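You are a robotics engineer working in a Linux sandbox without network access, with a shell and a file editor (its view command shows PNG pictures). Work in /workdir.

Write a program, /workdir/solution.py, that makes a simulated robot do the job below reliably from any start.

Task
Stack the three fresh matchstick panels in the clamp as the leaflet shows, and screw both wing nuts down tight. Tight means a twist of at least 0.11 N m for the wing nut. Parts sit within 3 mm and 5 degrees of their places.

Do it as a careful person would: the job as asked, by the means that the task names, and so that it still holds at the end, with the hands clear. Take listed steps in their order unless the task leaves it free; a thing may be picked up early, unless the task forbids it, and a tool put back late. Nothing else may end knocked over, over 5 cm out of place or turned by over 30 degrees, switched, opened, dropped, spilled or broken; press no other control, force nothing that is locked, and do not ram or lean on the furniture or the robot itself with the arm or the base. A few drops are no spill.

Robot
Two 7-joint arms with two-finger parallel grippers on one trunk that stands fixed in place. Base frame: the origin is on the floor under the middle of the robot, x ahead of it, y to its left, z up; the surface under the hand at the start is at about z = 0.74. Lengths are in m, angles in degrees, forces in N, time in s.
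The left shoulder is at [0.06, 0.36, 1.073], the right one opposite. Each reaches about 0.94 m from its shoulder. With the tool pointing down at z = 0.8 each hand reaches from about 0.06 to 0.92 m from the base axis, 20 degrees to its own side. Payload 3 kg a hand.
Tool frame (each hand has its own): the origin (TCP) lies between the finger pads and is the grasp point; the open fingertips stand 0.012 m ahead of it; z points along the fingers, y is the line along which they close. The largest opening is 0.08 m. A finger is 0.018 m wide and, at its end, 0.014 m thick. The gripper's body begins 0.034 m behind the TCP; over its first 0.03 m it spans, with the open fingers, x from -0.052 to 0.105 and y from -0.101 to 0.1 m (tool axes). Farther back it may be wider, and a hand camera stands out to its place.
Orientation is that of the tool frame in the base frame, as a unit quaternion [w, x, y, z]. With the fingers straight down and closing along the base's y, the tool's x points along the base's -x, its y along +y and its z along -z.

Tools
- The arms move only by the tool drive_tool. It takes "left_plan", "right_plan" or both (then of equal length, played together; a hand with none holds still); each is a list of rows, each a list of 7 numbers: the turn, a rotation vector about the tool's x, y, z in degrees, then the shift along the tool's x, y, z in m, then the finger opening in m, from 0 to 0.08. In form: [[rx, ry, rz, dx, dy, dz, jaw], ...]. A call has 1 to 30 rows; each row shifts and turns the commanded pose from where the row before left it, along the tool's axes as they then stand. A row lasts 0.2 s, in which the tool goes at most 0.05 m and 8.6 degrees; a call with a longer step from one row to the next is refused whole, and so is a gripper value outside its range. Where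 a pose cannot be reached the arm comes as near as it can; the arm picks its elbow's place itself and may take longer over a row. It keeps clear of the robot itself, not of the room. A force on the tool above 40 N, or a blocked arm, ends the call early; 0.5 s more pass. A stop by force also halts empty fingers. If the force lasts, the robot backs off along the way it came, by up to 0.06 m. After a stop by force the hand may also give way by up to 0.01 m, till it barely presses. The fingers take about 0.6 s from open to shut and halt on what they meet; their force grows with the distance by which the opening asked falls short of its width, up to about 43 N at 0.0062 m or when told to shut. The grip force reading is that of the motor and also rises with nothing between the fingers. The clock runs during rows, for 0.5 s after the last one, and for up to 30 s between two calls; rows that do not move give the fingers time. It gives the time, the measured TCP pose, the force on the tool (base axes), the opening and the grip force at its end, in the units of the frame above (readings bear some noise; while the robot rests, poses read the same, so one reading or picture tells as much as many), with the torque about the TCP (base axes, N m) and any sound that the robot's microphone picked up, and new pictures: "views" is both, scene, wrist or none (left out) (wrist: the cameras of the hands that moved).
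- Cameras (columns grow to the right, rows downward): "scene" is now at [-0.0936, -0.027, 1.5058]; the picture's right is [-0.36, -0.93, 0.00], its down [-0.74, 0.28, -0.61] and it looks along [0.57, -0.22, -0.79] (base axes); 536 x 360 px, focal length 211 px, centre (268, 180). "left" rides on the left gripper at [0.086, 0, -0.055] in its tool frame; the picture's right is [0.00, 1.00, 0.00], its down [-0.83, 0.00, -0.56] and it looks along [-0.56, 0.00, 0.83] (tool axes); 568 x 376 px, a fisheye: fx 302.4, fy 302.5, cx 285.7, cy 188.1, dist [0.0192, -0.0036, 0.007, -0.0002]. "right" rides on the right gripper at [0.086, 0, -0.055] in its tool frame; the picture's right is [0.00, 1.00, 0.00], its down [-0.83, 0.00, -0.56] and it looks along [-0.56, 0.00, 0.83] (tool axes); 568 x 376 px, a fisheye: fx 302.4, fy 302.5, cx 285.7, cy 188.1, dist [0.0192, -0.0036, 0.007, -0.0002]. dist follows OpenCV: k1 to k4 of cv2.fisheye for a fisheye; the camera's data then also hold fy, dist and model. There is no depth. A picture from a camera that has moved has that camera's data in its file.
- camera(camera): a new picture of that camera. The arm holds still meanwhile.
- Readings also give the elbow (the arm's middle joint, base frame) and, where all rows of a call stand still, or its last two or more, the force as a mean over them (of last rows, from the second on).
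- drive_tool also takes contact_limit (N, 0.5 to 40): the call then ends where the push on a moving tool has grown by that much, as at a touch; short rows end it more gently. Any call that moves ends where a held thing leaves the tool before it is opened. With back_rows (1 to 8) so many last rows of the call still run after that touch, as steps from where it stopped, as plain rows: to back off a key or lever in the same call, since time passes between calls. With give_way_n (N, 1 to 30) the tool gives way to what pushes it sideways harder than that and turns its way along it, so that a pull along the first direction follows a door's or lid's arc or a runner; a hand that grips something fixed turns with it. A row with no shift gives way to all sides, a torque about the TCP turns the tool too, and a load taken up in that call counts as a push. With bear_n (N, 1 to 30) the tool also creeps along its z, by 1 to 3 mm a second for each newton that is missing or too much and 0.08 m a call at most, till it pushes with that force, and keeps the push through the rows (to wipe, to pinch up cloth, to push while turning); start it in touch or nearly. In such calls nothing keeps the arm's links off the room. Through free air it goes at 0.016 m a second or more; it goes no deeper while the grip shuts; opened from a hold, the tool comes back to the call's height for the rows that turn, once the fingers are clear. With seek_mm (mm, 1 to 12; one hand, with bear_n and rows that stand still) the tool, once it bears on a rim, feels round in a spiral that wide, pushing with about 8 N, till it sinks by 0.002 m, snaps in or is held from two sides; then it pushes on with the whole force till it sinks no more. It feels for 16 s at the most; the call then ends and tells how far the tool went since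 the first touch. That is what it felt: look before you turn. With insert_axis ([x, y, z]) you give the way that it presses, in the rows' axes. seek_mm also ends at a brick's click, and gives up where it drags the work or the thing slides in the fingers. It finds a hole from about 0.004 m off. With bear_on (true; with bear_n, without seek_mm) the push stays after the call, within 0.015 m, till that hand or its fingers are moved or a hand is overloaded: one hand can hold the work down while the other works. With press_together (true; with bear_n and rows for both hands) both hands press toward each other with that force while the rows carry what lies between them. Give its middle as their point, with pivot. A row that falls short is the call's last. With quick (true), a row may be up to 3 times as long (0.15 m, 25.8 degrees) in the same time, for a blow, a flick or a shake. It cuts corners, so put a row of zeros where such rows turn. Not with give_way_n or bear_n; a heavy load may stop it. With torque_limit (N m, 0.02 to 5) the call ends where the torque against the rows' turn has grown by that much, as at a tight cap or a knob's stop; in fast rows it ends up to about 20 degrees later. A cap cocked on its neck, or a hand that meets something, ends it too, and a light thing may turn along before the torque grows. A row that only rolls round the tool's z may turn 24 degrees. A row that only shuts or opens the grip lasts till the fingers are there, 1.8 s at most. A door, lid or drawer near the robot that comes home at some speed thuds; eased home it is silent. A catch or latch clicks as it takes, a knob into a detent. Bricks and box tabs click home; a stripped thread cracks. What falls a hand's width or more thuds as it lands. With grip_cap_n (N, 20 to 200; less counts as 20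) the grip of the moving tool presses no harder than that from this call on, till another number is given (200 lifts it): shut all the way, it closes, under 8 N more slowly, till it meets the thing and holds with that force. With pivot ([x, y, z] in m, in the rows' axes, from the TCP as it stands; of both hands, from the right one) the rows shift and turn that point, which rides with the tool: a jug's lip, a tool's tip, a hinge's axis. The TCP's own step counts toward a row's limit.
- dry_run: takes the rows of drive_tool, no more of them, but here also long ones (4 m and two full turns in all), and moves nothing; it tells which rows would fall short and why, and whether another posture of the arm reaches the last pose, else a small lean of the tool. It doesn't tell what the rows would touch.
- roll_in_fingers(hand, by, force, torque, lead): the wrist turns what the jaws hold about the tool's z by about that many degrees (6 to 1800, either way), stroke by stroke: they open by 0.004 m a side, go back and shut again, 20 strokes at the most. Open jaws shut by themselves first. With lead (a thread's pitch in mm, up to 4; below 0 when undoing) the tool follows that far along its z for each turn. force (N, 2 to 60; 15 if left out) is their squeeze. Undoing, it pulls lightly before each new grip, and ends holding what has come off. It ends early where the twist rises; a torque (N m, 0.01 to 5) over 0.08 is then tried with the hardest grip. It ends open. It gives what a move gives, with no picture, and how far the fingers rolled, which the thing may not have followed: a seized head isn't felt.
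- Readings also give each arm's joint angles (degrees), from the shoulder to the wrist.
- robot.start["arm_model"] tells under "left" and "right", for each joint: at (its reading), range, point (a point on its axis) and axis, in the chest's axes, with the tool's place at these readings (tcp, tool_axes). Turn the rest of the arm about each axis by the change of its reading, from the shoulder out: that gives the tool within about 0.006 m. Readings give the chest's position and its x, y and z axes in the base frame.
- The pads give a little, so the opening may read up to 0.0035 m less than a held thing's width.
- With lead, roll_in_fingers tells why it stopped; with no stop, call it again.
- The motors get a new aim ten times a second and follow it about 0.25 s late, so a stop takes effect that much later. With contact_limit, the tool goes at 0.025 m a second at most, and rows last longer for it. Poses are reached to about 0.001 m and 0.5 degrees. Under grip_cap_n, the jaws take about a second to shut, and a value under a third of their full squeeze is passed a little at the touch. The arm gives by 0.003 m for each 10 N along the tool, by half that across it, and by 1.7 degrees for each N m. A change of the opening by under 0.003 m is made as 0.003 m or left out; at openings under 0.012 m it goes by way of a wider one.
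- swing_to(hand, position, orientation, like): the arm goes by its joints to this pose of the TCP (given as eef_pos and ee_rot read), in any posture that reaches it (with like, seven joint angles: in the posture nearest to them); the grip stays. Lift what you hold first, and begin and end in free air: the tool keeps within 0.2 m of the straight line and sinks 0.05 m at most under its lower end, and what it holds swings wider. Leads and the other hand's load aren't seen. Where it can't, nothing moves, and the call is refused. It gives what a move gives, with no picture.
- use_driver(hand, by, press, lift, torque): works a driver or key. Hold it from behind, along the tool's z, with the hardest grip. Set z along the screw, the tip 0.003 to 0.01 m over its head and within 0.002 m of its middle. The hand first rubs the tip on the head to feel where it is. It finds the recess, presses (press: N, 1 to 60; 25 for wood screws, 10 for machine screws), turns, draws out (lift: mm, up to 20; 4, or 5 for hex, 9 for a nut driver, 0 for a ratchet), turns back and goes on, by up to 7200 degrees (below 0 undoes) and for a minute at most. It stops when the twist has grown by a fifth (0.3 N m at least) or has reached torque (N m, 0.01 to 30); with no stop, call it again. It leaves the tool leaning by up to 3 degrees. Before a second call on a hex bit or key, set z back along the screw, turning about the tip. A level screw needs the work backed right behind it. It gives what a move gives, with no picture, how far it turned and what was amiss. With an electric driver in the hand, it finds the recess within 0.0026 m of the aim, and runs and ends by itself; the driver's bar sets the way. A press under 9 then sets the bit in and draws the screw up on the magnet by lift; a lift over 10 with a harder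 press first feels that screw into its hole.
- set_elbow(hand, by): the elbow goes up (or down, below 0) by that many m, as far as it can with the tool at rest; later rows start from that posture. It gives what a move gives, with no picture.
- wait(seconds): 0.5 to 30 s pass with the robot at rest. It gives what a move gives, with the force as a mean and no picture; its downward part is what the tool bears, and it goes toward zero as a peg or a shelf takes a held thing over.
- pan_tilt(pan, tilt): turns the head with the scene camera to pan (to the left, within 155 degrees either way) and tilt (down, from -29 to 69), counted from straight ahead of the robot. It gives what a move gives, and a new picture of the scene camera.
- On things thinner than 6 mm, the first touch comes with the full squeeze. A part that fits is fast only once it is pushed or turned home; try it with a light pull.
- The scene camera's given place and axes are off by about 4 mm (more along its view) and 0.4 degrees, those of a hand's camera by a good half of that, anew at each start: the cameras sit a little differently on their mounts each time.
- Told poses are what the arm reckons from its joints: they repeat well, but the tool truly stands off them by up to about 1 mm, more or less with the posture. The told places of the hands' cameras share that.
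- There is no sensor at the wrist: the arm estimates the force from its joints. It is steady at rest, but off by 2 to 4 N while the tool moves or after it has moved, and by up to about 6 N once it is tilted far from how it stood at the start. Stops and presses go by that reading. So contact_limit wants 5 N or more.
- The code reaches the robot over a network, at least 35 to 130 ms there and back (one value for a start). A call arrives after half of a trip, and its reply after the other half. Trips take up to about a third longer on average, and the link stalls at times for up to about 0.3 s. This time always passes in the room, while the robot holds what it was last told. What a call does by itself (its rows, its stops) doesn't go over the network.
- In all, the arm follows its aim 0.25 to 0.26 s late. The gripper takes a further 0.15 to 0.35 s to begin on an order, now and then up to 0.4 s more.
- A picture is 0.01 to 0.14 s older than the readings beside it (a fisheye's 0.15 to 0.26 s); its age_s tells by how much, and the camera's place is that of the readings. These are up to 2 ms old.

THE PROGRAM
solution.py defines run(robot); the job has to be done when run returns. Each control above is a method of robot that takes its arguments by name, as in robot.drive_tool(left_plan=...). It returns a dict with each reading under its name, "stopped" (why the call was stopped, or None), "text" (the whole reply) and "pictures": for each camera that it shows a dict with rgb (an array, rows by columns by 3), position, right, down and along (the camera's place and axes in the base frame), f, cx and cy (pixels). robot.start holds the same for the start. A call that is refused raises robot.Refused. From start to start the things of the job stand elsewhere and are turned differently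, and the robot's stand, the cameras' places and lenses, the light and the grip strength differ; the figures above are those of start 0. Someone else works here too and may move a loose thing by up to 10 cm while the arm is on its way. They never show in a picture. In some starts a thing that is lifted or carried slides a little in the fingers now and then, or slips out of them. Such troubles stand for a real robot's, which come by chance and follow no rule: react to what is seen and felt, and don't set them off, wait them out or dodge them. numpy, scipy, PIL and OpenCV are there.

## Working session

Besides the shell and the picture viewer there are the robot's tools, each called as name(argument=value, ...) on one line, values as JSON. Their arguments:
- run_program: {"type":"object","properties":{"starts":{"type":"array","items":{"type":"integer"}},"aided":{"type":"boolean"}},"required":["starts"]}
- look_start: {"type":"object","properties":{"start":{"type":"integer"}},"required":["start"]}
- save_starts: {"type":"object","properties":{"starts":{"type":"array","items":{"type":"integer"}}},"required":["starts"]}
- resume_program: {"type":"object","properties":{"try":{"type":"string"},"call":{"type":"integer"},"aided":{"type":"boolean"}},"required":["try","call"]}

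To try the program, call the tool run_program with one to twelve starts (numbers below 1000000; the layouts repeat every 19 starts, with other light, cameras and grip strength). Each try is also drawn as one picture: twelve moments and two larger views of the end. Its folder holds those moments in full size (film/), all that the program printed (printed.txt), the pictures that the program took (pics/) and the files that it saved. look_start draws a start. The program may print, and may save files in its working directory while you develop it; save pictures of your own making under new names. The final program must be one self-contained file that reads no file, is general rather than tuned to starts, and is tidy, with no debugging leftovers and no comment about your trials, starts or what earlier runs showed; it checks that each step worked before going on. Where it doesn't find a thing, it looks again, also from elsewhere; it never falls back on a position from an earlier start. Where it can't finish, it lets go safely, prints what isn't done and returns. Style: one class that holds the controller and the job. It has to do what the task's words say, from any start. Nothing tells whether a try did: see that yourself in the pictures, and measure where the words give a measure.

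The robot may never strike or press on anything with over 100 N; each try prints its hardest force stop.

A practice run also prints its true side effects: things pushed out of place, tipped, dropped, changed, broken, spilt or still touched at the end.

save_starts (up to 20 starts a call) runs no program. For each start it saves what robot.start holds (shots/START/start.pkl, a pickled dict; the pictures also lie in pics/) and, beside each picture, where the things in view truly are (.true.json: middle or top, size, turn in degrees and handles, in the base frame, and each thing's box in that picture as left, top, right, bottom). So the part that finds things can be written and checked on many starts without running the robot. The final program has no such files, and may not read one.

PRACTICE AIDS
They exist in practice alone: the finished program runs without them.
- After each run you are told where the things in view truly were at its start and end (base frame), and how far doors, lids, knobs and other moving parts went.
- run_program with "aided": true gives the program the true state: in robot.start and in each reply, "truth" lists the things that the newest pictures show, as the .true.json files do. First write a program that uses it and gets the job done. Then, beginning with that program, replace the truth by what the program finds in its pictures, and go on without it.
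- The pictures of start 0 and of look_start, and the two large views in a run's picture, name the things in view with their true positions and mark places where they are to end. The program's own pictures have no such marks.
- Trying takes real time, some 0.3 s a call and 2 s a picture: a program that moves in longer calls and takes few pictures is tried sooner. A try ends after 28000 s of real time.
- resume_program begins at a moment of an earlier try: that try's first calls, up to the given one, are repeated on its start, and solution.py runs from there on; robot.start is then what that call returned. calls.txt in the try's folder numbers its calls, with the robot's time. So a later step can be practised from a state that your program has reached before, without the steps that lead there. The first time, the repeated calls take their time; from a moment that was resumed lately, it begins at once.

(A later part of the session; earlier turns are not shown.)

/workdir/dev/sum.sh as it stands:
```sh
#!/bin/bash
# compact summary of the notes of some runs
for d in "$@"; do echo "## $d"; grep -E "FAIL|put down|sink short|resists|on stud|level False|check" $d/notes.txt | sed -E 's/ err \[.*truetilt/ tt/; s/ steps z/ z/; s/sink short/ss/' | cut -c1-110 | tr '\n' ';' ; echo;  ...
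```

```bash
cd /workdir/runs && sed -i 's/changed by as m|torque grew/changed by as m|torque grew|sank and bears/' ../dev/sum.sh && ../dev/sum.sh 032_start* | sed -E 's/resists //g; s/ w 1[0-9.]+//g; s/ \(right hand\)| \(left hand\)|; the commanded pose is now the measured one//g' | cut -c1-900
```

```text
## 032_start10
[66] put down nut (354 -200 762) y60.2 t0 tt 0;[245] ss 26.0 at 868.2;[291] ss 9.4 at 862.6;[353] False 6 z 856.6 0.22;[363] True 5 z 855.6 0.46;[384] ss 8.8 at 862.5;[447] False 5 z 855.7 0.3;[456] True 4 z 855.3 0.44;[463] on stud nut (489 -48 851) y-0.8 t0 tt 0;[473] True 4 z 856.8 0.71;
## 032_start11
[181] ss 43.5 at 868.3;[264] ss 8.4 at 861.9;[333] True 2 z 855.7 0.62;[365] put down nut (354 -440 762) y89.9 t0 tt 0;[388] ss 8.6 at 862.2;[456] True 2 z 855.2 0.68;[463] on stud nut (489 -148 851) y5.0 t0 tt 0;[471] True 2 z 856.5 0.83;
## 032_start12
[303] FAIL the fingers missed the nut share 0.92;[340] put down nut (644 -349 762) y-90.1 t0 tt 0;[359] ss 9.8 at 862.5;[422] True 6 z 857.2 0.43;[443] ss 9.4 at 863.3;[504] True 3 z 857.0 0.46;[511] on stud nut (539 -98 852) y35.8 t0 tt 0;[519] True 3 z 856.4 0.45;
272 r 12 {} [0.5871, -0.1739, 0.8957] F [0.5, -2.0, -1.4] T [0.23, 0.06, 0.13] w 0.0103 j [-122  -21  142 -108] 484.5 stopped in row 5: the held thing left the tool 
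303 r 1 {'grip_cap_n': 20} [0.6568, -0.1288, 0.7837] F [-1.8, -1.0, 1.7] T [0.02, -0.11, 0.22] w 0.0187 j [  18   38    2 -143] 559.7 stopped in row 1: the held thing left the tool 
## 032_start13
[291] ss 23.4 at 871.1;[349] ss 8.6 at 863.3;[411] False 5 z 855.1 0.29;[424] False 8 z 855.3 0.27;[433] True 4 z 855.0 0.59;[454] ss 9.5 at 863.0;[513] True 2 z 856.8 0.41;[520] on stud nut (589 2 851) y177.2 t0 tt 0;[528] True 2 z 855.3 0.61;
121 r 12 {} [0.5709, -0.2846, 0.8983] F [0.0, 0.3, -0.6] T [0.17, 0.28, -0.12] w 0.0 j [-28  13  36 -72] 248.8 stopped in row 4: the held thing left the tool 
177 l 10 {} [0.5158, -0.0083, 0.8671] F [1.3, 2.3, 0.0] T [-0.24, 0.2, 0.07] w 0.0 j [ -2  31  42 -31] 366.4 stopped in row 9: the held thing left the tool 
309 r 2 {} [0.438, -0.2141, 0.7872] F [-0.1, -1.3, -0.6] T [0.18, 0.32, -0.05] w 0.0 j [-8 18 23 47] 616.0 stopped in row 2: the held thing left the tool 
## 032_start14
[53] put down nut (594 -279 762) y-29.9 t0 tt 0;[76] put down collar (353 220 758) y-89.9 t0 tt 0;[173] ss 60.9 at 866.4;[239] ss 43.6 at 868.7;[250] ss 6.7 at 831.1;[254] ss 43.9 at 868.3;[263] ss 44.6 at 869.0;[321] ss 25.0 at 869.6;[346] ss 8.3 at 862.7;[415] True 2 z 855.4 0.7;[436] ss 14.4 at 867.0;[506] True 2 z 854.8 0.47;[513] on stud nut (489 -48 850) y157.4 t0 tt 0;[520] True 2 z 855.1 0.8;
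## 032_start15
[76] ss 67.1 at 857.1;[276] ss 14.2 at 871.2;[346] True 2 z 855.1 0.76;[372] ss 15.2 at 868.2;[442] True 2 z 855.4 0.92;[451] on stud nut (589 -191 850) y21.8 t0 tt 0;[458] True 2 z 856.4 0.85;
## 032_start16
[76] ss 59.3 at 849.3;[262] ss 15.5 at 868.6;[328] True 4 z 856.9 0.41;[353] ss 9.6 at 863.1;[415] False 5 z 857.7 0.02;[427] False 7 z 857.3 0.33;[437] True 5 z 857.2 0.59;[446] on stud nut (590 -142 853) y37.9 t0 tt 0;[457] False 6 z 858.3 0.38;[465] True 3 z 856.9 0.41;[474] on stud nut (589 2 853) y12.3 t0 tt 0;[483] True 3 z 857.6 0.69;
## 032_start17
[262] put down nut (354 -119 762) y-60.4 t0 tt 0;[282] ss 8.6 at 862.4;[351] True 2 z 855.6 0.64;[372] ss 7.7 at 861.3;[442] True 2 z 855.9 0.45;[449] on stud nut (489 -148 851) y160.8 t0 tt 0;[456] True 2 z 856.2 0.81;
## 032_start8
[272] ss 15.3 at 871.1;[337] True 7 z 856.2 0.41;[363] ss 9.7 at 862.2;[405] False 5 z 859.8 -0.08;[435] True 5 z 857.4 0.5;[444] on stud nut (488 -143 852) y45.9 t0 tt 0;[455] True 5 z 856.9 0.6;
```

```bash
cd /workdir/runs && grep -E "^\[(2[6-9][0-9]|3[0-4][0-9])\]" 032_start12/notes.txt | cut -c1-200; echo; grep -E "^\[(1[1-9][0-9]|20[0-9])\]" 032_start13/notes.txt | grep -v held| cut -c1-200; echo; grep -E "^\[(2[2-7][0-9])\]" 032_start14/notes.txt | cut -c1-200; cd ../dev; ls ../runs/032_start13/v01[4-9]* ../runs/032_start13/v020* ../runs/032_start12/v029* | sed 's/.*start//' | tr '\n' ' '
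```

```text
[271]  held [2.4 0.2 0.5] [ 0 -5 -6] 0.83 e[ 1.4  0.6 -2. ] held [-1.5 -0.3  3.7] [ 0 -2 -1] 0.86 e[-0.6  0.3  0.4] bed [0.2 0.5 0. ] -0.01 0.78
[292] stock nut(380 -281 762 y5 t0), nut(663 -130 762 y-86 t0)
[296] examined r nut (663 -129 762) y93.8 t0 err [-0.  -0.1  0.5] y-0.2 truetilt 0 score 0.90
[297] grip r cost 7.6 w40 open62 pitch15 lean15 twist118 z778.9
[303] FAIL the fingers missed the nut share 0.92
[323] stock nut(380 -281 762 y6 t0), nut(666 -130 762 y-86 t0)
[327] examined r nut (665 -129 762) y-86.1 t0 err [-0.8 -0.2  0.5] y-0.1 truetilt 0 score 0.94
[328] grip r cost 8.2 w40 open62 pitch15 lean15 twist118 z773.4
[340] put down nut (644 -349 762) y-90.1 t0 err [-0.5 -1.   0.5] y-1.1 truetilt 0
[345] examined r nut (644 -349 762) y91.1 t0 err [ 0.  -0.6  0.5] y0.1 truetilt 0 score 0.93
[346] grip r cost 1.0 w18 open40 pitch0 lean0 twist30 z766.5

[113] examined r caul (584 -310 767) y90.0 t0 err [-0.2  0.3  0. ] y-0.0 truetilt 0 score 1.00
[114] grip r cost 0.0 w42 open64 pitch0 lean0 twist41 z775.5
[121]  bed [0. 0. 0.] 0.00 0.95
[141] stock beam(673 -310 761 y90 t0), caul(578 -304 767 y85 t0), panel(484 165 766 y-90 t0), nut(437 -214 762 y-4 t0), nut(494 -16 762 y176 t0), collar(436 -260 758 y44 t0), collar(747 216 745 y97 t0
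[145] examined r caul (580 -304 767) y85.2 t0 err [-0.4  0.3  0. ] y0.2 truetilt 0 score 0.77
[146] grip r cost 0.0 w42 open64 pitch0 lean0 twist35 z775.5
[161] level True tilt 0.4 share 0.86 caul (589 -70 800) y89.7 t0 err [ 0.2  0.6 17.5] y-0.3 truetilt 0
[163] == advance putting on a panel t 339.3 real 335
[169] examined l panel (485 165 766) y-89.9 t0 err [ 0.9 -0.3 -0.2] y0.1 truetilt 0 score 0.87
[170] grip l cost 0.0 w42 open64 pitch0 lean0 twist-22 z775.5
[177]  bed [0. 0. 0.] 0.00 0.89
[195] stock beam(673 -311 761 y90 t0), panel(515 19 767 y-85 t9), nut(494 -16 762 y177 t0), nut(437 -214 762 y177 t0), collar(747 216 745 y-1 t0), collar(436 -260 758 y46 t0)
[201] examined l panel (516 20 770) y-84.3 t12 err [ 1.  -0.4 -0.5] y0.7 truetilt 12 score 0.65
[202] grip l cost 1.6 w42 open64 pitch0 lean11 twist-4 z773.5

[225] examined r beam (629 -415 761) y171.9 t8 err [-0.1  0.6  0.7] y-0.1 truetilt 7 score 0.94
[226] grip r cost 5.6 w42 open64 pitch-8 lean0 twist-48 z774.7
[236]  held [-1.8 -0.   0.8] [1 0 0] 0.96 e[-1.6  0.5  0.9] held [ 0.3 -0.1  1.2] [0 0 0] 0.96 e[-1.2  0.1  1. ] bed [-0.9 -1.2  0. ] -0.71 0.59
[239] sink short 43.6 at 868.7
[244]  held [-0.8  0.2 -0.3] [0 0 0] 0.96 e[-1.7  0.5  1.7] held [ 0.1 -0.9 -0.4] [0 0 0] 0.97 e[-1.1  0.5  1.4] bed [0.8 0.6 0. ] 0.07 0.63
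[250] sink short 6.7 at 831.1
[254] sink short 43.9 at 868.3
[263] sink short 44.6 at 869.0
[273] level True tilt 0.9 share 0.92 beam (490 -119 820) y-89.8 t1 err [-0.4  1.2 -1.2] y0.2 truetilt 1
[275] == advance putting on a collar t 482.5 real 505
12/v0290.pkl 12/v0292.pkl 12/v0294.pkl 12/v0296.pkl 13/v0141.pkl 13/v0143.pkl 13/v0145.pkl 13/v0150.pkl 13/v0155.pkl 13/v0157.pkl 13/v0161.pkl 13/v0167.pkl 13/v0169.pkl 13/v0173.pkl 13/v0182.pkl 13/v0184.pkl 13/v0189.pkl 13/v0191.pkl 13/v0193.pkl 13/v0195.pkl 13/v0199.pkl 13/v0201.pkl 13/v0206.pkl 
```

```bash
cd /workdir && ls && wc -l src/*.py dev/*.py && cat src/00_head.py src/10_geom.py
```

```text
__pycache__
data
dev
pics
runs
shots
solution.py
src
start0
    74 src/00_head.py
   143 src/10_geom.py
   187 src/20_vision.py
   203 src/30_find.py
   173 src/40_move.py
   128 src/50_world.py
   152 src/60_grip.py
   216 src/70_job.py
    53 dev/base.py
    36 dev/cam.py
    36 dev/col.py
    10 dev/dv.py
    12 dev/e1.py
    34 dev/e10.py
    17 dev/e11.py
    12 dev/e12.py
    11 dev/e13.py
    33 dev/e2.py
    17 dev/e20.py
    18 dev/e21.py
    17 dev/e22.py
    23 dev/e23.py
    13 dev/e24.py
    16 dev/e3.py
    35 dev/e4.py
    27 dev/e5.py
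    23 dev/e6.py
    18 dev/e7.py
    18 dev/e8.py
    13 dev/e9.py
     2 dev/ed.py
    48 dev/h.py
    10 dev/list.py
   485 dev/main.py
     9 dev/mont.py
    10 dev/sn.py
    12 dev/t1.py
    38 dev/t10.py
    12 dev/t12.py
    21 dev/t13.py
    15 dev/t14.py
     6 dev/t15.py
    12 dev/t16.py
    19 dev/t17.py
    11 dev/t18.py
     7 dev/t19.py
    14 dev/t2.py
    10 dev/t20.py
    19 dev/t21.py
    11 dev/t22.py
    11 dev/t23.py
    13 dev/t24.py
    12 dev/t25.py
    29 dev/t3.py
    12 dev/t4.py
    15 dev/t5.py
    24 dev/t6.py
    12 dev/t7.py
    23 dev/t8.py
    11 dev/t9.py
    80 dev/wrap.py
  2781 total
"""Stack three matchstick panels in the clamp and screw both wing nuts down.

The leaflet's order is panel, caul, panel, caul, panel, beam, two collars, two wing nuts.
Things are found by colour and shape in the pictures of the hand cameras, and measured by
fitting their edges. Grips and ways are planned on a height map of all that was found.
Poses are 4 x 4 matrices, lengths are in m and angles in degrees. A step that fails raises
InterruptedError and is tried again; RuntimeError ends the job.
"""
import itertools
from types import SimpleNamespace

import cv2
import numpy as np
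from scipy.spatial import ConvexHull
from scipy.spatial.transform import Rotation

# The robot. With DOWN, the fingers point down and the hand camera is on the robot's side of them.
SIDE = {"left": 1, "right": -1}
OTHER = {"left": "right", "right": "left"}
SHOULDER = {"left": np.array([0.06, 0.36, 1.073]), "right": np.array([0.06, -0.36, 1.073])}
PARK = {"left": (0.38, 0.58, 1.06), "right": (0.38, -0.58, 1.06)}
PARK_JOINTS = [-35, -30, 0, 149, 0, 60, -45]
DOWN = np.diag([-1.0, 1.0, -1.0, 1.0])
TIP = 0.012
TWIST_RANGE = 134

# Levels of the table, the green board on it, the rests under the slabs, and the clamp's bed.
TABLE = 0.740
MAT = TABLE + 0.012
RISER = MAT + 0.010
BED = MAT + 0.018
MAT_COLOUR = np.array([0.875, 1.0, 0.745], np.float32)

# The kit. A part's origin is its middle, that of the bed or the board the middle of its top.
SIZE = {"panel": (0.133, 0.042, 0.0075), "caul": (0.176, 0.042, 0.010), "beam": (0.176, 0.042, 0.018),
        "collar": (0.022, 0.022, 0.011), "nut": (0.040, 0.018, 0.021), "bed": (0.190, 0.096, 0.018)}
COLOUR = {"panel": "wood", "caul": "white", "beam": "teal", "collar": "black", "nut": "brass", "bed": "wood"}
SLABS = ("panel", "caul", "beam")
ROUND = ("collar", "nut")
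BOARD = (0.84, 0.30)
LEAFLET = (0.193, 0.42, 0.265)
STUD_X, STUD_TOP, HOLE, LEAD = 0.072, 0.084, 0.0048, 0.00125
WING = ((7, 2.5), (13, 4), (20, 15), (19.3, 19.5), (17, 21), (12.5, 21), (7, 11))
ORDER = ("panel", "caul", "panel", "caul", "panel", "beam", "collar", "collar", "nut", "nut")

# The twist that the nuts are given, in N m: well over the 0.11 asked, since its reading is noisy.
# The fingers slip round a seated nut's hub by WING_PLAY before they meet its wings.
TIGHT = 0.4
WING_PLAY = 40

# The squeeze on round parts and on slabs, in N. The light one also limits the twist on a nut.
GRIP = (20, 35)

# Cell sizes of the colour charts and of the height map, and the map's corner and size.
CELL = 0.003
MAP_CELL, MAP_CORNER, MAP_SHAPE = 0.002, np.array([0.0, -0.9]), (550, 850)


class ClampJob:
    """The controller of both arms, what it knows of the table, and the job."""

    def __init__(self, robot):
        self.robot, self.state = robot, robot.start
        self.models = self.kit_models()
        self.lies = {kind: self.ways_to_lie(kind) for kind in ROUND}
        self.body, self.finger = self.hand_shape()
        self.mount = {hand: np.eye(4) for hand in SIDE}
        self.gain = {hand: np.full(3, 1 / 110, np.float32) for hand in SIDE}
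        self.jaw = {hand: 0.08 for hand in SIDE}
        self.chance = np.random.default_rng(0)
        self.board = self.leaflet = self.bed = self.held = None
        self.scenery, self.loose, self.stack, self.slack = [], [], [], []
        self.surveys = self.setbacks = 0

    # ---------------------------------------------------------------- geometry

    @staticmethod
    def pose(at=(0, 0, 0), x=0.0, y=0.0, z=0.0):
        """The pose at a place, turned about x, then y, then z."""
        pose = np.eye(4)
        pose[:3, :3] = Rotation.from_euler("xyz", [x, y, z], degrees=True).as_matrix()
        pose[:3, 3] = at
        return pose

    @staticmethod
    def moved(pose, shift=(0, 0, 0), turn=(0, 0, 0)):
        """A pose shifted, and turned about its own origin by a rotation vector, in the outer axes."""
        out = pose.copy()
        out[:3, :3] = cv2.Rodrigues(np.radians(np.array(turn, float)))[0] @ pose[:3, :3]
        out[:3, 3] += shift
        return out

    @staticmethod
    def gap(start, end):
        """The shift and the turn that take one pose to another."""
        return end[:3, 3] - start[:3, 3], np.degrees(Rotation.from_matrix(end[:3, :3] @ start[:3, :3].T).as_rotvec())

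    @staticmethod
    def apply(pose, points):
        return np.asarray(points) @ pose[:3, :3].T + pose[:3, 3]

    @staticmethod
    def yaw(pose):
        return np.degrees(np.arctan2(pose[1, 0], pose[0, 0]))

    @staticmethod
    def tilt(pose):
        return np.degrees(np.arccos(np.clip(pose[2, 2], -1, 1)))

    @staticmethod
    def box(x, y, z):
        return np.array(list(itertools.product(x, y, z)), float)

    @staticmethod
    def rod(radius, z, at=(0, 0), sides=24):
        turns = np.arange(sides) * 2 * np.pi / sides
        return np.array([(at[0] + radius * np.cos(a), at[1] + radius * np.sin(a), h) for a in turns for h in z])

    @staticmethod
    def planes(corners):
        """The faces of a convex solid: a point p is inside where all n.p + d are below zero."""
        return np.unique(ConvexHull(corners).equations.round(7), axis=0)

    @staticmethod
    def skin(corners, spacing=0.005):
        """Points all over the faces of a convex solid."""
        points = [corners]
        for a, b, c in corners[ConvexHull(corners).simplices]:
            count = int(np.linalg.norm([b - a, c - a, c - b], axis=1).max() / spacing) + 1
            steps = np.array([(i, j) for i in range(count + 1) for j in range(count + 1 - i)]) / count
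            points.append(a + steps @ (b - a, c - a))
        points = np.vstack(points)
        return points[np.unique((points / spacing).round(), axis=0, return_index=True)[1]]

    @staticmethod
    def thing(kind, pose):
        return SimpleNamespace(kind=kind, pose=pose)

    def model(self, solids, holes=(), spacing=0.003):
        """A union of convex solids, given as (corners, colour), with points along its edges.

        Each edge point has its direction and the normals of the two faces that meet there.
        Solids without a colour only stand in the way. A hole is (x, z of its rim, radius).
        """
        edges = []
        for corners, colour in solids:
            hull = ConvexHull(corners)
            for face, others in enumerate(hull.neighbors if colour else []):
                for k, other in enumerate(others):
                    normals = hull.equations[[face, other], :3]
                    if other > face and normals[0] @ normals[1] < 0.999:
                        a, b = corners[np.delete(hull.simplices[face], k)]
                        length = np.linalg.norm(b - a)
                        count = int(np.ceil(length / spacing))
                        edges += [(a + (b - a) * (i + 0.5) / count, (b - a) / length, *normals, colour, False)
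                                  for i in range(count)]
        for x, z, radius in holes:
            for c, s, _ in self.rod(1, [0], sides=20):
                edges.append(((x + radius * c, radius * s, z), (-s, c, 0), (0, 0, np.sign(z)), (-c, -s, 0),
                              solids[0][1], True))
        points, along, first, second, colours, rim = (np.array(column) for column in zip(*edges))
        return SimpleNamespace(points=points, along=along, first=first, second=second, colours=colours, rim=rim,
                               solids=[corners for corners, _ in solids],
                               planes=[self.planes(corners) for corners, _ in solids])

    def kit_models(self):
        """The shapes of the parts, of the bed with its studs, guide pins and cleats, and of the scenery."""
        models = {}
        for kind in SLABS:
            x, y, z = np.array(SIZE[kind]) / 2
            holes = [] if kind == "panel" else [(a, b, HOLE) for a in (-STUD_X, STUD_X) for b in (-z, z)]
            models[kind] = self.model([(self.box((-x, x), (-y, y), (-z, z)), COLOUR[kind])], holes)
        radius, _, z = np.array(SIZE["collar"]) / 2
        models["collar"] = self.model([(self.rod(radius, (-z, z), sides=40), "black")],
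                                      [(0, -z, HOLE), (0, z, HOLE)], 0.0015)
        z = SIZE["nut"][2] / 2
        wings = [np.array([(side * a / 1000, y, b / 1000 - z) for a, b in WING for y in (-0.0019, 0.0019)])
                 for side in (-1, 1)]
        models["nut"] = self.model([(solid, "brass") for solid in [self.rod(0.009, (-z, 0.011 - z), sides=32)] + wings],
                                   [(0, -z, 0.0042), (0, 0.011 - z, 0.0042)], 0.0015)
        for kind, model in models.items():
            model.cover = self.planes(self.box(*[(-half, half) for half in np.array(SIZE[kind]) / 2]))

        x, y, z = np.array(SIZE["bed"]) / (2, 2, 1)
        solids = [(self.box((-x, x), (-y, y), (-z, 0)), "wood")]
        for side in (-1, 1):
            solids += [(self.rod(0.0041, (0, STUD_TOP - 0.0005), (side * STUD_X, 0)), "steel"),
                       (self.box((-0.0665, 0.0665), (side * 0.049, side * 0.057), (-z, -0.008)), None),
                       (self.box((side * 0.096, side * 0.104), (-0.0335, 0.0335), (-z, -0.008)), None)]
            solids += [(self.rod(0.0036, (0, 0.052), (side * 0.0475, b), 8), None) for b in (-0.026, 0.026)]
        models["bed"] = self.model(solids)
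        models["bed"].cover = models["bed"].planes[0]

        x, y = np.array(BOARD) / 2
        models["board"] = self.model([(self.box((-x, x), (-y, y), (TABLE - MAT, 0)), "mat")], spacing=0.01)
        models["table"] = SimpleNamespace(solids=[self.box((-x - 0.09, x + 0.09), (-0.6, 0.6), [TABLE - MAT])])
        models["risers"] = SimpleNamespace(solids=[self.box((a - 0.005, a + 0.005), (-0.017, 0.017), [0])
                                                   for a in (-0.045, 0.045)])
        depth, width, height = np.array(LEAFLET) + (0.006, 0.04, 0.005)
        steps = [self.box((k * depth / 2 - 0.003, depth - k * depth / 2), (-width / 2, width / 2), [k * height])
                 for k in np.linspace(0, 0.99, 34)]
        models["leaflet"] = SimpleNamespace(solids=[step + (0, 0, 0.008) for step in steps],
                                            cover=self.planes(np.vstack([steps[0], steps[-1]])))
        return models

    def hand_shape(self):
        """Points on a gripper's body, camera and wrist with a little room round them, and on its +y finger."""
        stalk = np.vstack([self.box((x - 0.005, x + 0.005), (-0.006, 0.006), (z - 0.005, z + 0.005))
                           for x, z in ((0.03, -0.096), (0.085, -0.071))])
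        solids = [self.box((-0.022, 0.034), (-0.103, 0.103), (-0.1, -0.032)),
                  self.box((-0.054, -0.02), (-0.018, 0.018), (-0.09, -0.043)),
                  self.box((0.076, 0.114), (-0.015, 0.015), (-0.088, -0.047)), stalk]
        body = [self.skin(solid, 0.007) for solid in solids] + [self.skin(self.rod(0.09, (-0.25, -0.115)), 0.02)]
        finger = np.vstack([self.box((-0.009, 0.009), (0, 0.014), (-0.008, TIP)),
                            self.box((-0.011, 0.011), (0, 0.03), [-0.034])])
        return np.vstack(body), self.skin(finger, 0.004)
```

```bash
cd /workdir && cat src/20_vision.py src/30_find.py
```

```text
    # ---------------------------------------------------------------- pictures

    def make_view(self, hand, picture, tool, jaw):
        """A picture with its camera, its colours scaled so that grey is grey and the mat's green is one."""
        image = cv2.GaussianBlur(picture["rgb"].astype(np.float32), (0, 0), 0.6)
        red, green, blue = np.moveaxis(image, 2, 0)
        mat = (green > 1.03 * red) & (green > 1.15 * blue) & (red > 0.98 * blue) & (green > 25)
        if mat.mean() > 0.04:
            gain = MAT_COLOUR / np.median(image[mat], axis=0)
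            grey = (self.likeness(image * gain, "white") > 0.2) & (image.max(axis=2) < 245)
            if grey.mean() > 0.02:
                white = np.median(image[grey], axis=0)
                gain = gain[1] * white[1] / white
            self.gain[hand] = gain
        told = np.eye(4)
        told[:3, :3] = Rotation.from_matrix(np.array([picture[k] for k in ("right", "down", "along")]).T).as_matrix()
        told[:3, 3] = picture["position"]
        return SimpleNamespace(hand=hand, image=image * self.gain[hand], told=told, tool=tool, lens=picture,
                               hiders=[(tool, planes) for planes in self.finger_planes(jaw)])

    def finger_planes(self, jaw):
        """The fingers and the gripper's body with some room round them, as they stand in the camera's way."""
        solids = [self.box((-0.05, 0.024), (-0.11, 0.11), (-0.08, -0.034))]
        for side in (-1, 1):
            inner = jaw / 2 - 0.001
            tip = self.box((-0.011, 0.011), (side * inner, side * (inner + 0.017)), (-0.010, 0.014))
            root = self.box((-0.013, 0.013), (side * (inner + 0.012), side * (inner + 0.045)), (-0.04, -0.03))
            solids += [tip, np.vstack([tip[tip[:, 2] < 0], root])]
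        return [self.planes(solid) for solid in solids]

    def camera(self, view):
        return view.told @ self.mount[view.hand]

    def project(self, view, points, camera=None):
        """The pixels of points in a fisheye picture."""
        camera = self.camera(view) if camera is None else camera
        local = (points - camera[:3, 3]) @ camera[:3, :3]
        lens, radius = view.lens, np.hypot(local[..., 0], local[..., 1]) + 1e-12
        angle = np.arctan2(radius, local[..., 2])
        bent = np.minimum(angle, 1.4) ** 2
        scale = angle * (1 + bent * np.polyval(np.array(lens["dist"])[::-1], bent)) / radius
        return local[..., :2] * scale[..., None] * (lens["f"], lens["fy"]) + (lens["cx"] - 0.5, lens["cy"] - 0.5)

    @staticmethod
    def sample(image, pixels):
        pixels = pixels.astype(np.float32)
        return cv2.remap(image, pixels[..., 0], pixels[..., 1], cv2.INTER_LINEAR)

    def in_sight(self, view, points, hiders=()):
        """Which points lie within the picture and behind none of the solids, given as (pose, planes)."""
        pixels = self.project(view, points)
        seen = ((pixels > 4) & (pixels < np.array(view.image.shape[1::-1]) - 5)).all(axis=1)
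        eye = self.camera(view)[:3, 3]
        for pose, planes in [*view.hiders, *hiders]:
            normals = planes[:, :3] @ pose[:3, :3].T
            height = normals @ (eye - pose[:3, 3]) + planes[:, 3] + 0.0002
            rate = (points[seen] - eye) @ normals.T + 1e-12
            reach = -height / rate
            enters = np.where(rate < 0, reach, 0).max(axis=1, initial=0)
            seen[seen] = enters >= np.where(rate > 0, reach, 1).min(axis=1, initial=1)
        return seen

    @staticmethod
    def likeness(image, colour):
        """How much each pixel looks like one of the kit's materials, from 0 to 1."""
        red, green, blue = np.moveaxis(image, -1, 0)
        light = (red + green + blue) / 3
        warm, yellow = (red - green) / (light + 0.08), (green - blue) / (light + 0.08)

        def ramp(value, low, high):
            return np.clip((value - low) / (high - low), 0, 1)

        if colour == "wood":
            return ramp(warm, -0.08, -0.01) * ramp(warm + yellow, 0.05, 0.14)
        if colour == "brass":
            return ramp(warm, -0.07, 0.0) * ramp(yellow - 0.6 * warm, 0.17, 0.29)
        if colour == "teal":
            return ramp(-warm, 0.06, 0.14) * ramp(warm + yellow, 0.02, -0.08)
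        if colour == "mat":
            return ramp(-warm, 0.02, 0.08) * ramp(warm + yellow, -0.02, 0.06) * ramp(yellow, 0.08, 0.18)
        grey = ramp(np.hypot(warm, yellow), 0.24, 0.12)
        if colour == "white":
            return grey * ramp(light, 0.9, 2.1)
        if colour == "black":
            return np.maximum(grey * ramp(light, 1.3, 0.7), ramp(light, 0.4, 0.25))
        return grey

    # ---------------------------------------------------------------- measuring by edges

    def visible_edges(self, view, kind, pose, hiders):
        """The edge points of a thing that a view shows, with their pixels and their outward directions there."""
        model = self.models[kind]
        to_eye = self.apply(np.linalg.inv(pose), self.camera(view)[:3, 3]) - model.points
        to_eye /= np.linalg.norm(to_eye, axis=1, keepdims=True)
        first, second = (to_eye * model.first).sum(axis=1), (to_eye * model.second).sum(axis=1)
        outline = (first * second < 0) & ~model.rim
        sharp = (model.first * model.second).sum(axis=1) < 0.5
        crease = np.where(model.rim, first > 0.3, sharp & (np.minimum(first, second) > 0))
        chosen = np.flatnonzero(outline | crease)
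        own = [(pose, planes) for planes in model.planes] if len(model.planes) > 1 else []
        chosen = chosen[self.in_sight(view, self.apply(pose, model.points[chosen]), [*own, *hiders])]
        points = model.points[chosen]
        pixels, along, outward = self.project(view, self.apply(pose, [
            points, points + 1e-4 * model.along[chosen], points + 1e-4 * (model.first + model.second)[chosen]]))
        length = np.linalg.norm(along - pixels, axis=1) + 1e-12
        along = (along - pixels) / length[:, None]
        normal = along[:, ::-1] * (1, -1)
        normal *= np.where((normal * (outward - pixels)).sum(axis=1) < 0, -1, 1)[:, None]
        return SimpleNamespace(view=view, points=points, pixels=pixels, along=along, normal=normal,
                               length=length, outline=outline[chosen], colours=model.colours[chosen])

    def edge_matches(self, view, kind, pose, reach, hiders):
        """A thing's visible edge points, each with the nearest fitting edge within so many pixels."""
        edges = self.visible_edges(view, kind, pose, hiders)
        if len(edges.points) < 5:
            return None
        steps = np.arange(-2 * reach - 6, 2 * reach + 10) / 2
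        lines = edges.pixels[:, None] + steps[:, None] * edges.normal[:, None]
        profile = sum(self.sample(view.image, lines + side * edges.along[:, None]) for side in (-1, 0, 1)) / 3
        like = np.zeros(profile.shape[:2])
        for colour in np.unique(edges.colours):
            like[edges.colours == colour] = self.likeness(profile[edges.colours == colour], colour)
        if kind == "nut":
            like = np.maximum(like, 0.6 * (profile[..., 0] > 1.8))
        light, shiny = profile.mean(axis=2), edges.colours == "steel"
        profile[shiny] = 3 * (profile[shiny] - light[shiny, :, None])
        slope = np.linalg.norm(profile[:, 2:] - profile[:, :-2], axis=2)
        before, here, after = slope[:, 4:-9], slope[:, 5:-8], slope[:, 6:-7]
        inside, outside, steps = like[:, 3:-12], like[:, 9:-6], steps[6:-9]
        if kind in ("beam", "collar"):
            inside = np.maximum(inside, like[:, :-15])
        clean = 1 - 0.7 * like[:, 15:] * (kind == "panel")
        fits = np.where(edges.outline[:, None], inside * clean * (1 - 0.6 * outside), 0.5 * np.maximum(inside, outside))
        contrast = here / (light[:, 6:-9] + 0.3)
        score = np.sqrt(contrast) * fits * ((here >= before) & (here > after) & (contrast > 0.04))
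        rows, best = np.arange(len(score)), (score * np.exp(-(steps / reach) ** 2)).argmax(axis=1)
        before, here, after = before[rows, best], here[rows, best], after[rows, best]
        offset = steps[best] + np.clip(0.25 * (after - before) / (2 * here - before - after + 1e-9), -0.25, 0.25)
        edges.found = edges.pixels + offset[:, None] * edges.normal
        edges.weight = np.minimum(score[rows, best] / 0.4, 1)
        edges.clean = np.where(edges.outline, clean[rows, best], 1)
        return edges

    def fit(self, kind, guess, views, spread, reaches=(8, 5, 3, 2, 2), hiders=(), axes=np.eye(3), calibrate=False):
        """Fit a thing's pose to its edges in some views; returns the pose and the share of edges that agree.

        spread tells how far the guess may be off along and about three axes, in m and degrees.
        With calibrate, the way that the camera sits on its mount is fitted as well.
        """
        hand = views[0].hand
        mount = self.mount[hand]
        scale = np.array([*spread, 0.3] + ([0.002] * 3 + [0.25] * 3 if calibrate else []))
        state = np.zeros(len(scale))

        def unpack(values):
            values = values * scale
            seat = self.moved(np.eye(4), values[7:10], values[10:]) if calibrate else None
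            return self.moved(guess, axes @ values[:3], axes @ values[3:6]), values[6], seat

        def errors(values):
            pose, swell, seat = unpack(values)
            return np.concatenate([
                ((self.project(m.view, self.apply(pose, m.points), m.view.told @ seat if calibrate else None)
                  - m.found) * m.normal).sum(axis=1) + swell * m.outline for m in matches])

        for reach in reaches:
            matches = [self.edge_matches(view, kind, unpack(state)[0], reach, hiders) for view in views]
            matches = [m for m in matches if m]
            if not matches:
                self.mount[hand] = mount
                return guess, 0.0
            weight = np.concatenate([m.weight for m in matches])
            error = errors(state)
            slopes = np.array([(errors(state + 1e-3 * unit) - error) / 1e-3 for unit in np.eye(len(state))]).T
            step = np.zeros(len(state))
            for tolerance in (reach, reach / 2, reach / 4, reach / 4):
                trust = weight / (1 + ((error + slopes @ step) / tolerance) ** 2) ** 2 / tolerance
                step = -np.linalg.solve(slopes.T @ (slopes * trust[:, None]) + np.eye(len(state)),
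                                        slopes.T @ (trust * error) + state)
            state += step
            if calibrate:
                self.mount[hand] = unpack(state)[2]
        worth = np.concatenate([np.where(m.outline, 1, 0.4) * m.length / m.length.mean() for m in matches])
        agreed = (np.abs(errors(state)) < 1.2) * (weight > 0.25) * np.concatenate([m.clean for m in matches])
        self.dbg = matches, errors(state), unpack(state)
        return unpack(state)[0], worth @ agreed / max(worth.sum(), 20)

    # ---------------------------------------------------------------- finding things

    def chart(self, views, level, middle, half, feature, hiders=()):
        """A feature of the pictures laid out on a level plane; returns the grid, the values and what was seen."""
        x, y = (np.arange(m - h, m + h, CELL) for m, h in zip(middle, half))
        grid = np.stack([*np.meshgrid(x, y, indexing="ij"), np.full((len(x), len(y)), level)], axis=2)
        total, weights = np.zeros(grid.shape[:2]), np.zeros(grid.shape[:2])
        for view in views:
            away = grid - view.told[:3, 3]
            weight = self.in_sight(view, grid.reshape(-1, 3), hiders).reshape(grid.shape[:2])
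            weight = weight * (away[..., 2] / np.linalg.norm(away, axis=2)) ** 6
            total += weight * self.sample(feature(view.image), self.project(view, grid))
            weights += weight
        return grid, total / (weights + 1e-9), weights > 0.004

    @staticmethod
    def patch_mean(values, seen, yaw, inner, outer):
        """Round each cell, the mean over a turned rectangle without an inner one, and how much of it was seen."""
        side = np.arange(-(np.hypot(*outer) // (2 * CELL)) - 1, np.hypot(*outer) // (2 * CELL) + 2) * CELL
        x, y = np.meshgrid(side, side, indexing="ij")
        cos, sin = np.cos(np.radians(yaw)), np.sin(np.radians(yaw))
        along, across = 2 * np.abs(x * cos + y * sin), 2 * np.abs(y * cos - x * sin)
        patch = (along <= outer[0]) & (across <= outer[1]) & ~((along < inner[0]) & (across < inner[1]))
        total, share = (cv2.filter2D(layer.astype(np.float32), -1, (patch / patch.sum()).astype(np.float32),
                                     borderType=cv2.BORDER_CONSTANT) for layer in (values * seen, seen))
        return total / np.maximum(share, 0.5), share

    def candidates(self, kind, views, middle, half, hiders, count, floor=MAT):
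        """Rough poses of things of a kind that lie at about the level of a floor, the likeliest first."""
        size = np.full(2, 0.018) if kind in ROUND else np.array(SIZE[kind][:2]) + 0.014 * (kind == "bed")
        level = floor + (0.0 if kind in ROUND else 0.014)
        grid, like, seen = self.chart(views, level, middle, half, lambda im: self.likeness(im, COLOUR[kind]), hiders)
        if kind == "nut":
            like = cv2.morphologyEx(like, cv2.MORPH_CLOSE, np.ones((5, 5), np.uint8))
        yaws = np.arange(0, 180, 6) if kind not in ROUND else [0]
        scores = []
        for yaw in yaws:
            inside = self.patch_mean(like, seen, yaw, (0, 0), size)[0]
            if kind in ROUND:
                around = self.patch_mean(like, seen, yaw, size + 0.022, size + 0.036)[0]
            else:
                ends = self.patch_mean(like, seen, yaw, size + 0.008, size + (0.03, 0))[0]
                sides = self.patch_mean(like, seen, yaw, size + 0.008, size + (0, 0.03))[0]
                around = np.maximum(ends, sides) * 0.6 + (ends + sides) * 0.2
            scores.append(inside - around)
        best, turn = np.max(scores, axis=0), np.argmax(scores, axis=0)
        best[~self.on_work_area(grid, 0.0 if kind == "bed" else 0.07)] = 0
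        found = []
        while len(found) < count and best.max() > 0.15:
            cell = np.unravel_index(best.argmax(), best.shape)
            pose = self.pose((*grid[cell][:2], floor + SIZE[kind][2] / 2), z=yaws[turn[cell]])
            found.append((best[cell], pose))
            best[(np.abs(self.apply(np.linalg.inv(pose), grid)[..., :2]) < size * 0.5 + 0.012).all(axis=2)] = 0
        return found

    def on_work_area(self, points, margin):
        """Whether points lie over the board, within a margin round it, or between it and the leaflet."""
        x, y, _ = np.moveaxis(self.apply(np.linalg.inv(self.board), points), -1, 0)
        return (np.abs(x) < BOARD[0] / 2 + margin) & (-BOARD[1] / 2 - margin < y) & (y < BOARD[1] / 2 + 2 * margin)

    def find_leaflet(self, views):
        """The middle of the leaflet's foot, from the dark line that it leaves on the table."""
        def line(image):
            light = image.min(axis=2)
            filled = cv2.morphologyEx(light, cv2.MORPH_CLOSE, np.ones((7, 7), np.uint8))
            return np.clip((filled - light) / filled.clip(0.1) / 0.2, 0, 1) * (filled > 1.1)

        grid, lines, seen = self.chart(views, TABLE, self.board[:2, 3] + (0.25, 0), (0.2, 0.45), line)
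        seen &= self.apply(np.linalg.inv(self.board), grid)[..., 1] > BOARD[1] / 2 + 0.008
        yaws = np.arange(60, 121)
        scores = np.array([self.patch_mean(lines, seen, yaw, (0, 0), (LEAFLET[1], 0.005))[0] for yaw in yaws])
        k, *cell = np.unravel_index((scores - 4 * (grid[..., 0] - grid[0, 0, 0]) * 0.5).argmax(), scores.shape)
        return self.pose(grid[tuple(cell)], z=yaws[k] - 90)

    def find_board(self, views):
        """The pose of the green board; its y points away from the robot."""
        grid, like, seen = self.chart(views, MAT, (0.55, -0.1), (0.35, 0.75), lambda im: self.likeness(im, "mat"))
        _, labels, stats, _ = cv2.connectedComponentsWithStats(((like > 0.5) & seen).astype(np.uint8))
        cells = grid[labels == 1 + stats[1:, cv2.CC_STAT_AREA].argmax()][:, :2]
        middle, (length, width), yaw = cv2.minAreaRect(cells.astype(np.float32))
        return self.pose((*middle, MAT), z=(yaw + 90 * (length < width)) % 180 - 180)

    def close_up(self, kind, place, view, hiders):
        """The part of a picture round a place: the blob of a round part's colour, and its edges by direction."""
        middle, eye = self.project(view, place), self.camera(view)[:3, 3]
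        reach = int(0.04 * view.lens["f"] / np.linalg.norm(place - eye))
        corner = np.round(middle).astype(int) - reach
        pixels = corner + np.stack(np.meshgrid(*[np.arange(2 * reach + 1)] * 2), axis=2)
        steps = np.linalg.pinv((self.project(view, place + 1e-3 * np.eye(3)) - middle).T / 1e-3)
        points = place + (pixels - middle) @ steps.T
        seen = self.in_sight(view, points.reshape(-1, 3), hiders).reshape(pixels.shape[:2])
        image = self.sample(view.image, pixels)
        like = self.likeness(image, COLOUR[kind]) * seen
        count, labels = cv2.connectedComponents(cv2.dilate((like > 0.4).astype(np.uint8), np.ones((3, 3))))
        if count < 2:
            return None
        near = like * np.exp(-(np.linalg.norm(pixels - middle, axis=2) / (0.35 * reach)) ** 2)
        blob = like * (labels == 1 + np.bincount(labels.ravel(), near.ravel())[1:].argmax())
        if kind == "nut":
            like = np.maximum(like, 0.6 * (image[..., 0] > 1.8) * cv2.dilate(blob, np.ones((9, 9))))
        down, right = np.gradient(image, axis=(0, 1)) / (image.mean(axis=2, keepdims=True) + 0.3)
        edges = np.zeros((2, 16, *like.shape), np.float32)
        for k, (cos, sin, _) in enumerate(self.rod(1, [0], sides=16)):
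            slope = np.linalg.norm(right * cos + down * sin, axis=2) - np.linalg.norm(down * cos - right * sin, axis=2)
            slope = np.sqrt(np.clip(slope / 0.12, 0, 1))
            inside, outside = (self.sample(like, pixels - corner + side * np.array([cos, sin])) for side in (-2, 2))
            edges[:, k] = slope * np.maximum(inside, outside) * 0.7, slope * inside * (1 - 0.6 * outside)
        return SimpleNamespace(view=view, corner=corner, seen=seen, blob=blob, edges=edges, eye=eye, steps=steps,
                               middle=(points * blob[..., None]).sum(axis=(0, 1)) / blob.sum())

    def blob_score(self, kind, pose, crop):
        """How well a thing's filled outline covers the blob of its colour, and nothing else."""
        drawn = np.zeros(crop.blob.shape, np.uint8)
        for solid in self.models[kind].solids:
            pixels = (self.project(crop.view, self.apply(pose, solid)) - crop.corner) * 8
            cv2.fillConvexPoly(drawn, cv2.convexHull(pixels.astype(np.int32)), 1, shift=3)
        common = (drawn * crop.blob).sum()
        return common / ((drawn * crop.seen).sum() + crop.blob.sum() - common + 1)

    def edge_score(self, kind, pose, crop, hiders, play):
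        """How well a thing's edges lie on those of a picture if it may shift by a share of the crop, and that shift."""
        edges = self.visible_edges(crop.view, kind, pose, hiders)
        way = np.round(np.arctan2(edges.normal[:, 1], edges.normal[:, 0]) * 8 / np.pi).astype(int) % 16
        most = round(play * len(crop.blob) / 2)
        shifts = 2 * np.mgrid[-most:most + 1, -most:most + 1].reshape(2, -1).T
        at = (np.round(edges.pixels - crop.corner).astype(int) + shifts[:, None]).clip(0, len(crop.blob) - 1)
        scores = crop.edges[edges.outline.astype(int), way, at[..., 1], at[..., 0]].sum(axis=1) / (len(way) + 15)
        return scores.max(), crop.steps @ shifts[scores.argmax()]

    def orient(self, kind, place, views, hiders=()):
        """The pose of a collar or nut that lies near a place, any way up; None if nothing of its colour is there."""
        crops = [self.close_up(kind, place, view, hiders) for view in views
                 if self.in_sight(view, place[None], hiders)[0]]
        crops = [crop for crop in crops if crop]
        if not crops:
            return None
        middle = self.crossing(crops, [crop.middle for crop in crops], place)
        ranked = []
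        for turn in self.lies[kind]:
            pose = self.pose(middle) @ turn
            scores, shifts = zip(*[self.edge_score(kind, pose, crop, hiders, 0.09) for crop in crops])
            ranked.append((np.mean(scores), pose, shifts))
        ranked.sort(key=lambda entry: -entry[0])
        fits = []
        for _, pose, shifts in ranked[:8]:
            pose = self.moved(pose, self.crossing(crops, middle + shifts, middle) - middle)
            pose, _ = self.fit(kind, pose, [crop.view for crop in crops], [0.004] * 3 + [10] * 3, (5, 3, 2, 2), hiders)
            fits.append(pose)
        return max(fits, key=lambda pose: sum(self.edge_score(kind, pose, crop, hiders, 0)[0]
                                              + self.blob_score(kind, pose, crop) / 2 for crop in crops))

    @staticmethod
    def crossing(crops, points, guess):
        """Where the lines from the cameras through some points meet; a guess of the height breaks ties."""
        rays = [point - crop.eye for crop, point in zip(crops, points)]
        across = [np.eye(3) - np.outer(ray, ray) / (ray @ ray) for ray in rays] + [np.diag((0, 0, 0.02))]
        return np.linalg.solve(sum(across), sum(matrix @ point for matrix, point in zip(across, [*points, guess])))

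    def ways_to_lie(self, kind):
        """Turns that cover the ways a round part can lie, with the middle of its outline at the origin."""
        spins = range(0, 180, 20) if kind == "nut" else [0]
        turns = [self.pose(z=yaw) for yaw in (range(0, 180, 12) if kind == "nut" else [0])]
        for lean in (25, 55, 90, 125, 155) if kind == "nut" else (25, 55, 90):
            for heading in np.arange(0, 360, 20 / np.sin(np.radians(lean))):
                turns += [self.pose(x=lean, z=heading) @ self.pose(z=spin) for spin in spins]
        return [turn @ self.pose((0, 0, 0.0025 * (kind == "nut"))) for turn in turns]

    def measure(self, kind, guess, views, hiders):
        """The pose of a loose part that lies near a rough pose, and the share of its edges that the views confirm.

        A pose that rests on the table, the board or the risers is preferred, and a level one most.
        """
        if kind in ROUND:
            guess = self.orient(kind, guess[:3, 3], views, hiders)
            if guess is None:
                return None, 0.0
        spread, reaches = ((0.001,) * 3 + (2,) * 3, (3, 2)) if kind in ROUND else ((0.008,) * 3 + (2, 6, 4), (12, 8, 5, 3, 2))
        free, share = self.fit(kind, guess, views, spread, reaches, hiders, guess[:3, :3])
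        if kind != "nut" and free[2, 2] < 0:
            free = free @ self.pose(x=180)
        inside = (np.array(BOARD) / 2 - np.abs(self.apply(np.linalg.inv(self.board), free[:3, 3])[:2])).min()
        floors = [TABLE] * int(inside < SIZE[kind][0] / 2) + [MAT] * int(inside > -0.01) + [RISER] * (kind in SLABS)
        starts = [(free, 2, 0.2)] + [(self.pose(free[:3, 3], z=self.yaw(free)), 0, 0.3)] * int(self.tilt(free) < 30)
        options = [(share, free, share)]
        for floor, (start, tilt, bonus) in itertools.product(floors, starts):
            drop = floor - self.apply(start, self.models[kind].points)[:, 2].min()
            if abs(drop) < 0.013:
                pose, share = self.fit(kind, self.moved(start, (0, 0, drop)), views, (0.004, 0.004, 0, tilt, tilt, 3),
                                       (6, 4, 3, 2), hiders)
                options.append((share + bonus - 0.2 * (drop / 0.008) ** 2, pose, share))
        _, pose, share = max(options, key=lambda option: option[0])
        return self.heads_up(pose, views) if kind == "panel" else pose, share

    def heads_up(self, pose, views):
        """A panel's pose, turned so that its y points to the red heads."""
        redness = []
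        for side in (-1, 1):
            points = self.apply(pose, self.box(np.linspace(-0.055, 0.055, 23), [side * 0.018], [0.00375]))
            colours = np.vstack([self.sample(view.image, self.project(view, points)[None])[0][self.in_sight(view, points)]
                                 for view in views]).sum(axis=0)
            redness.append(colours[0] / (colours[1] + 1e-9))
        return pose if redness[1] > redness[0] else pose @ self.pose(z=180)
```

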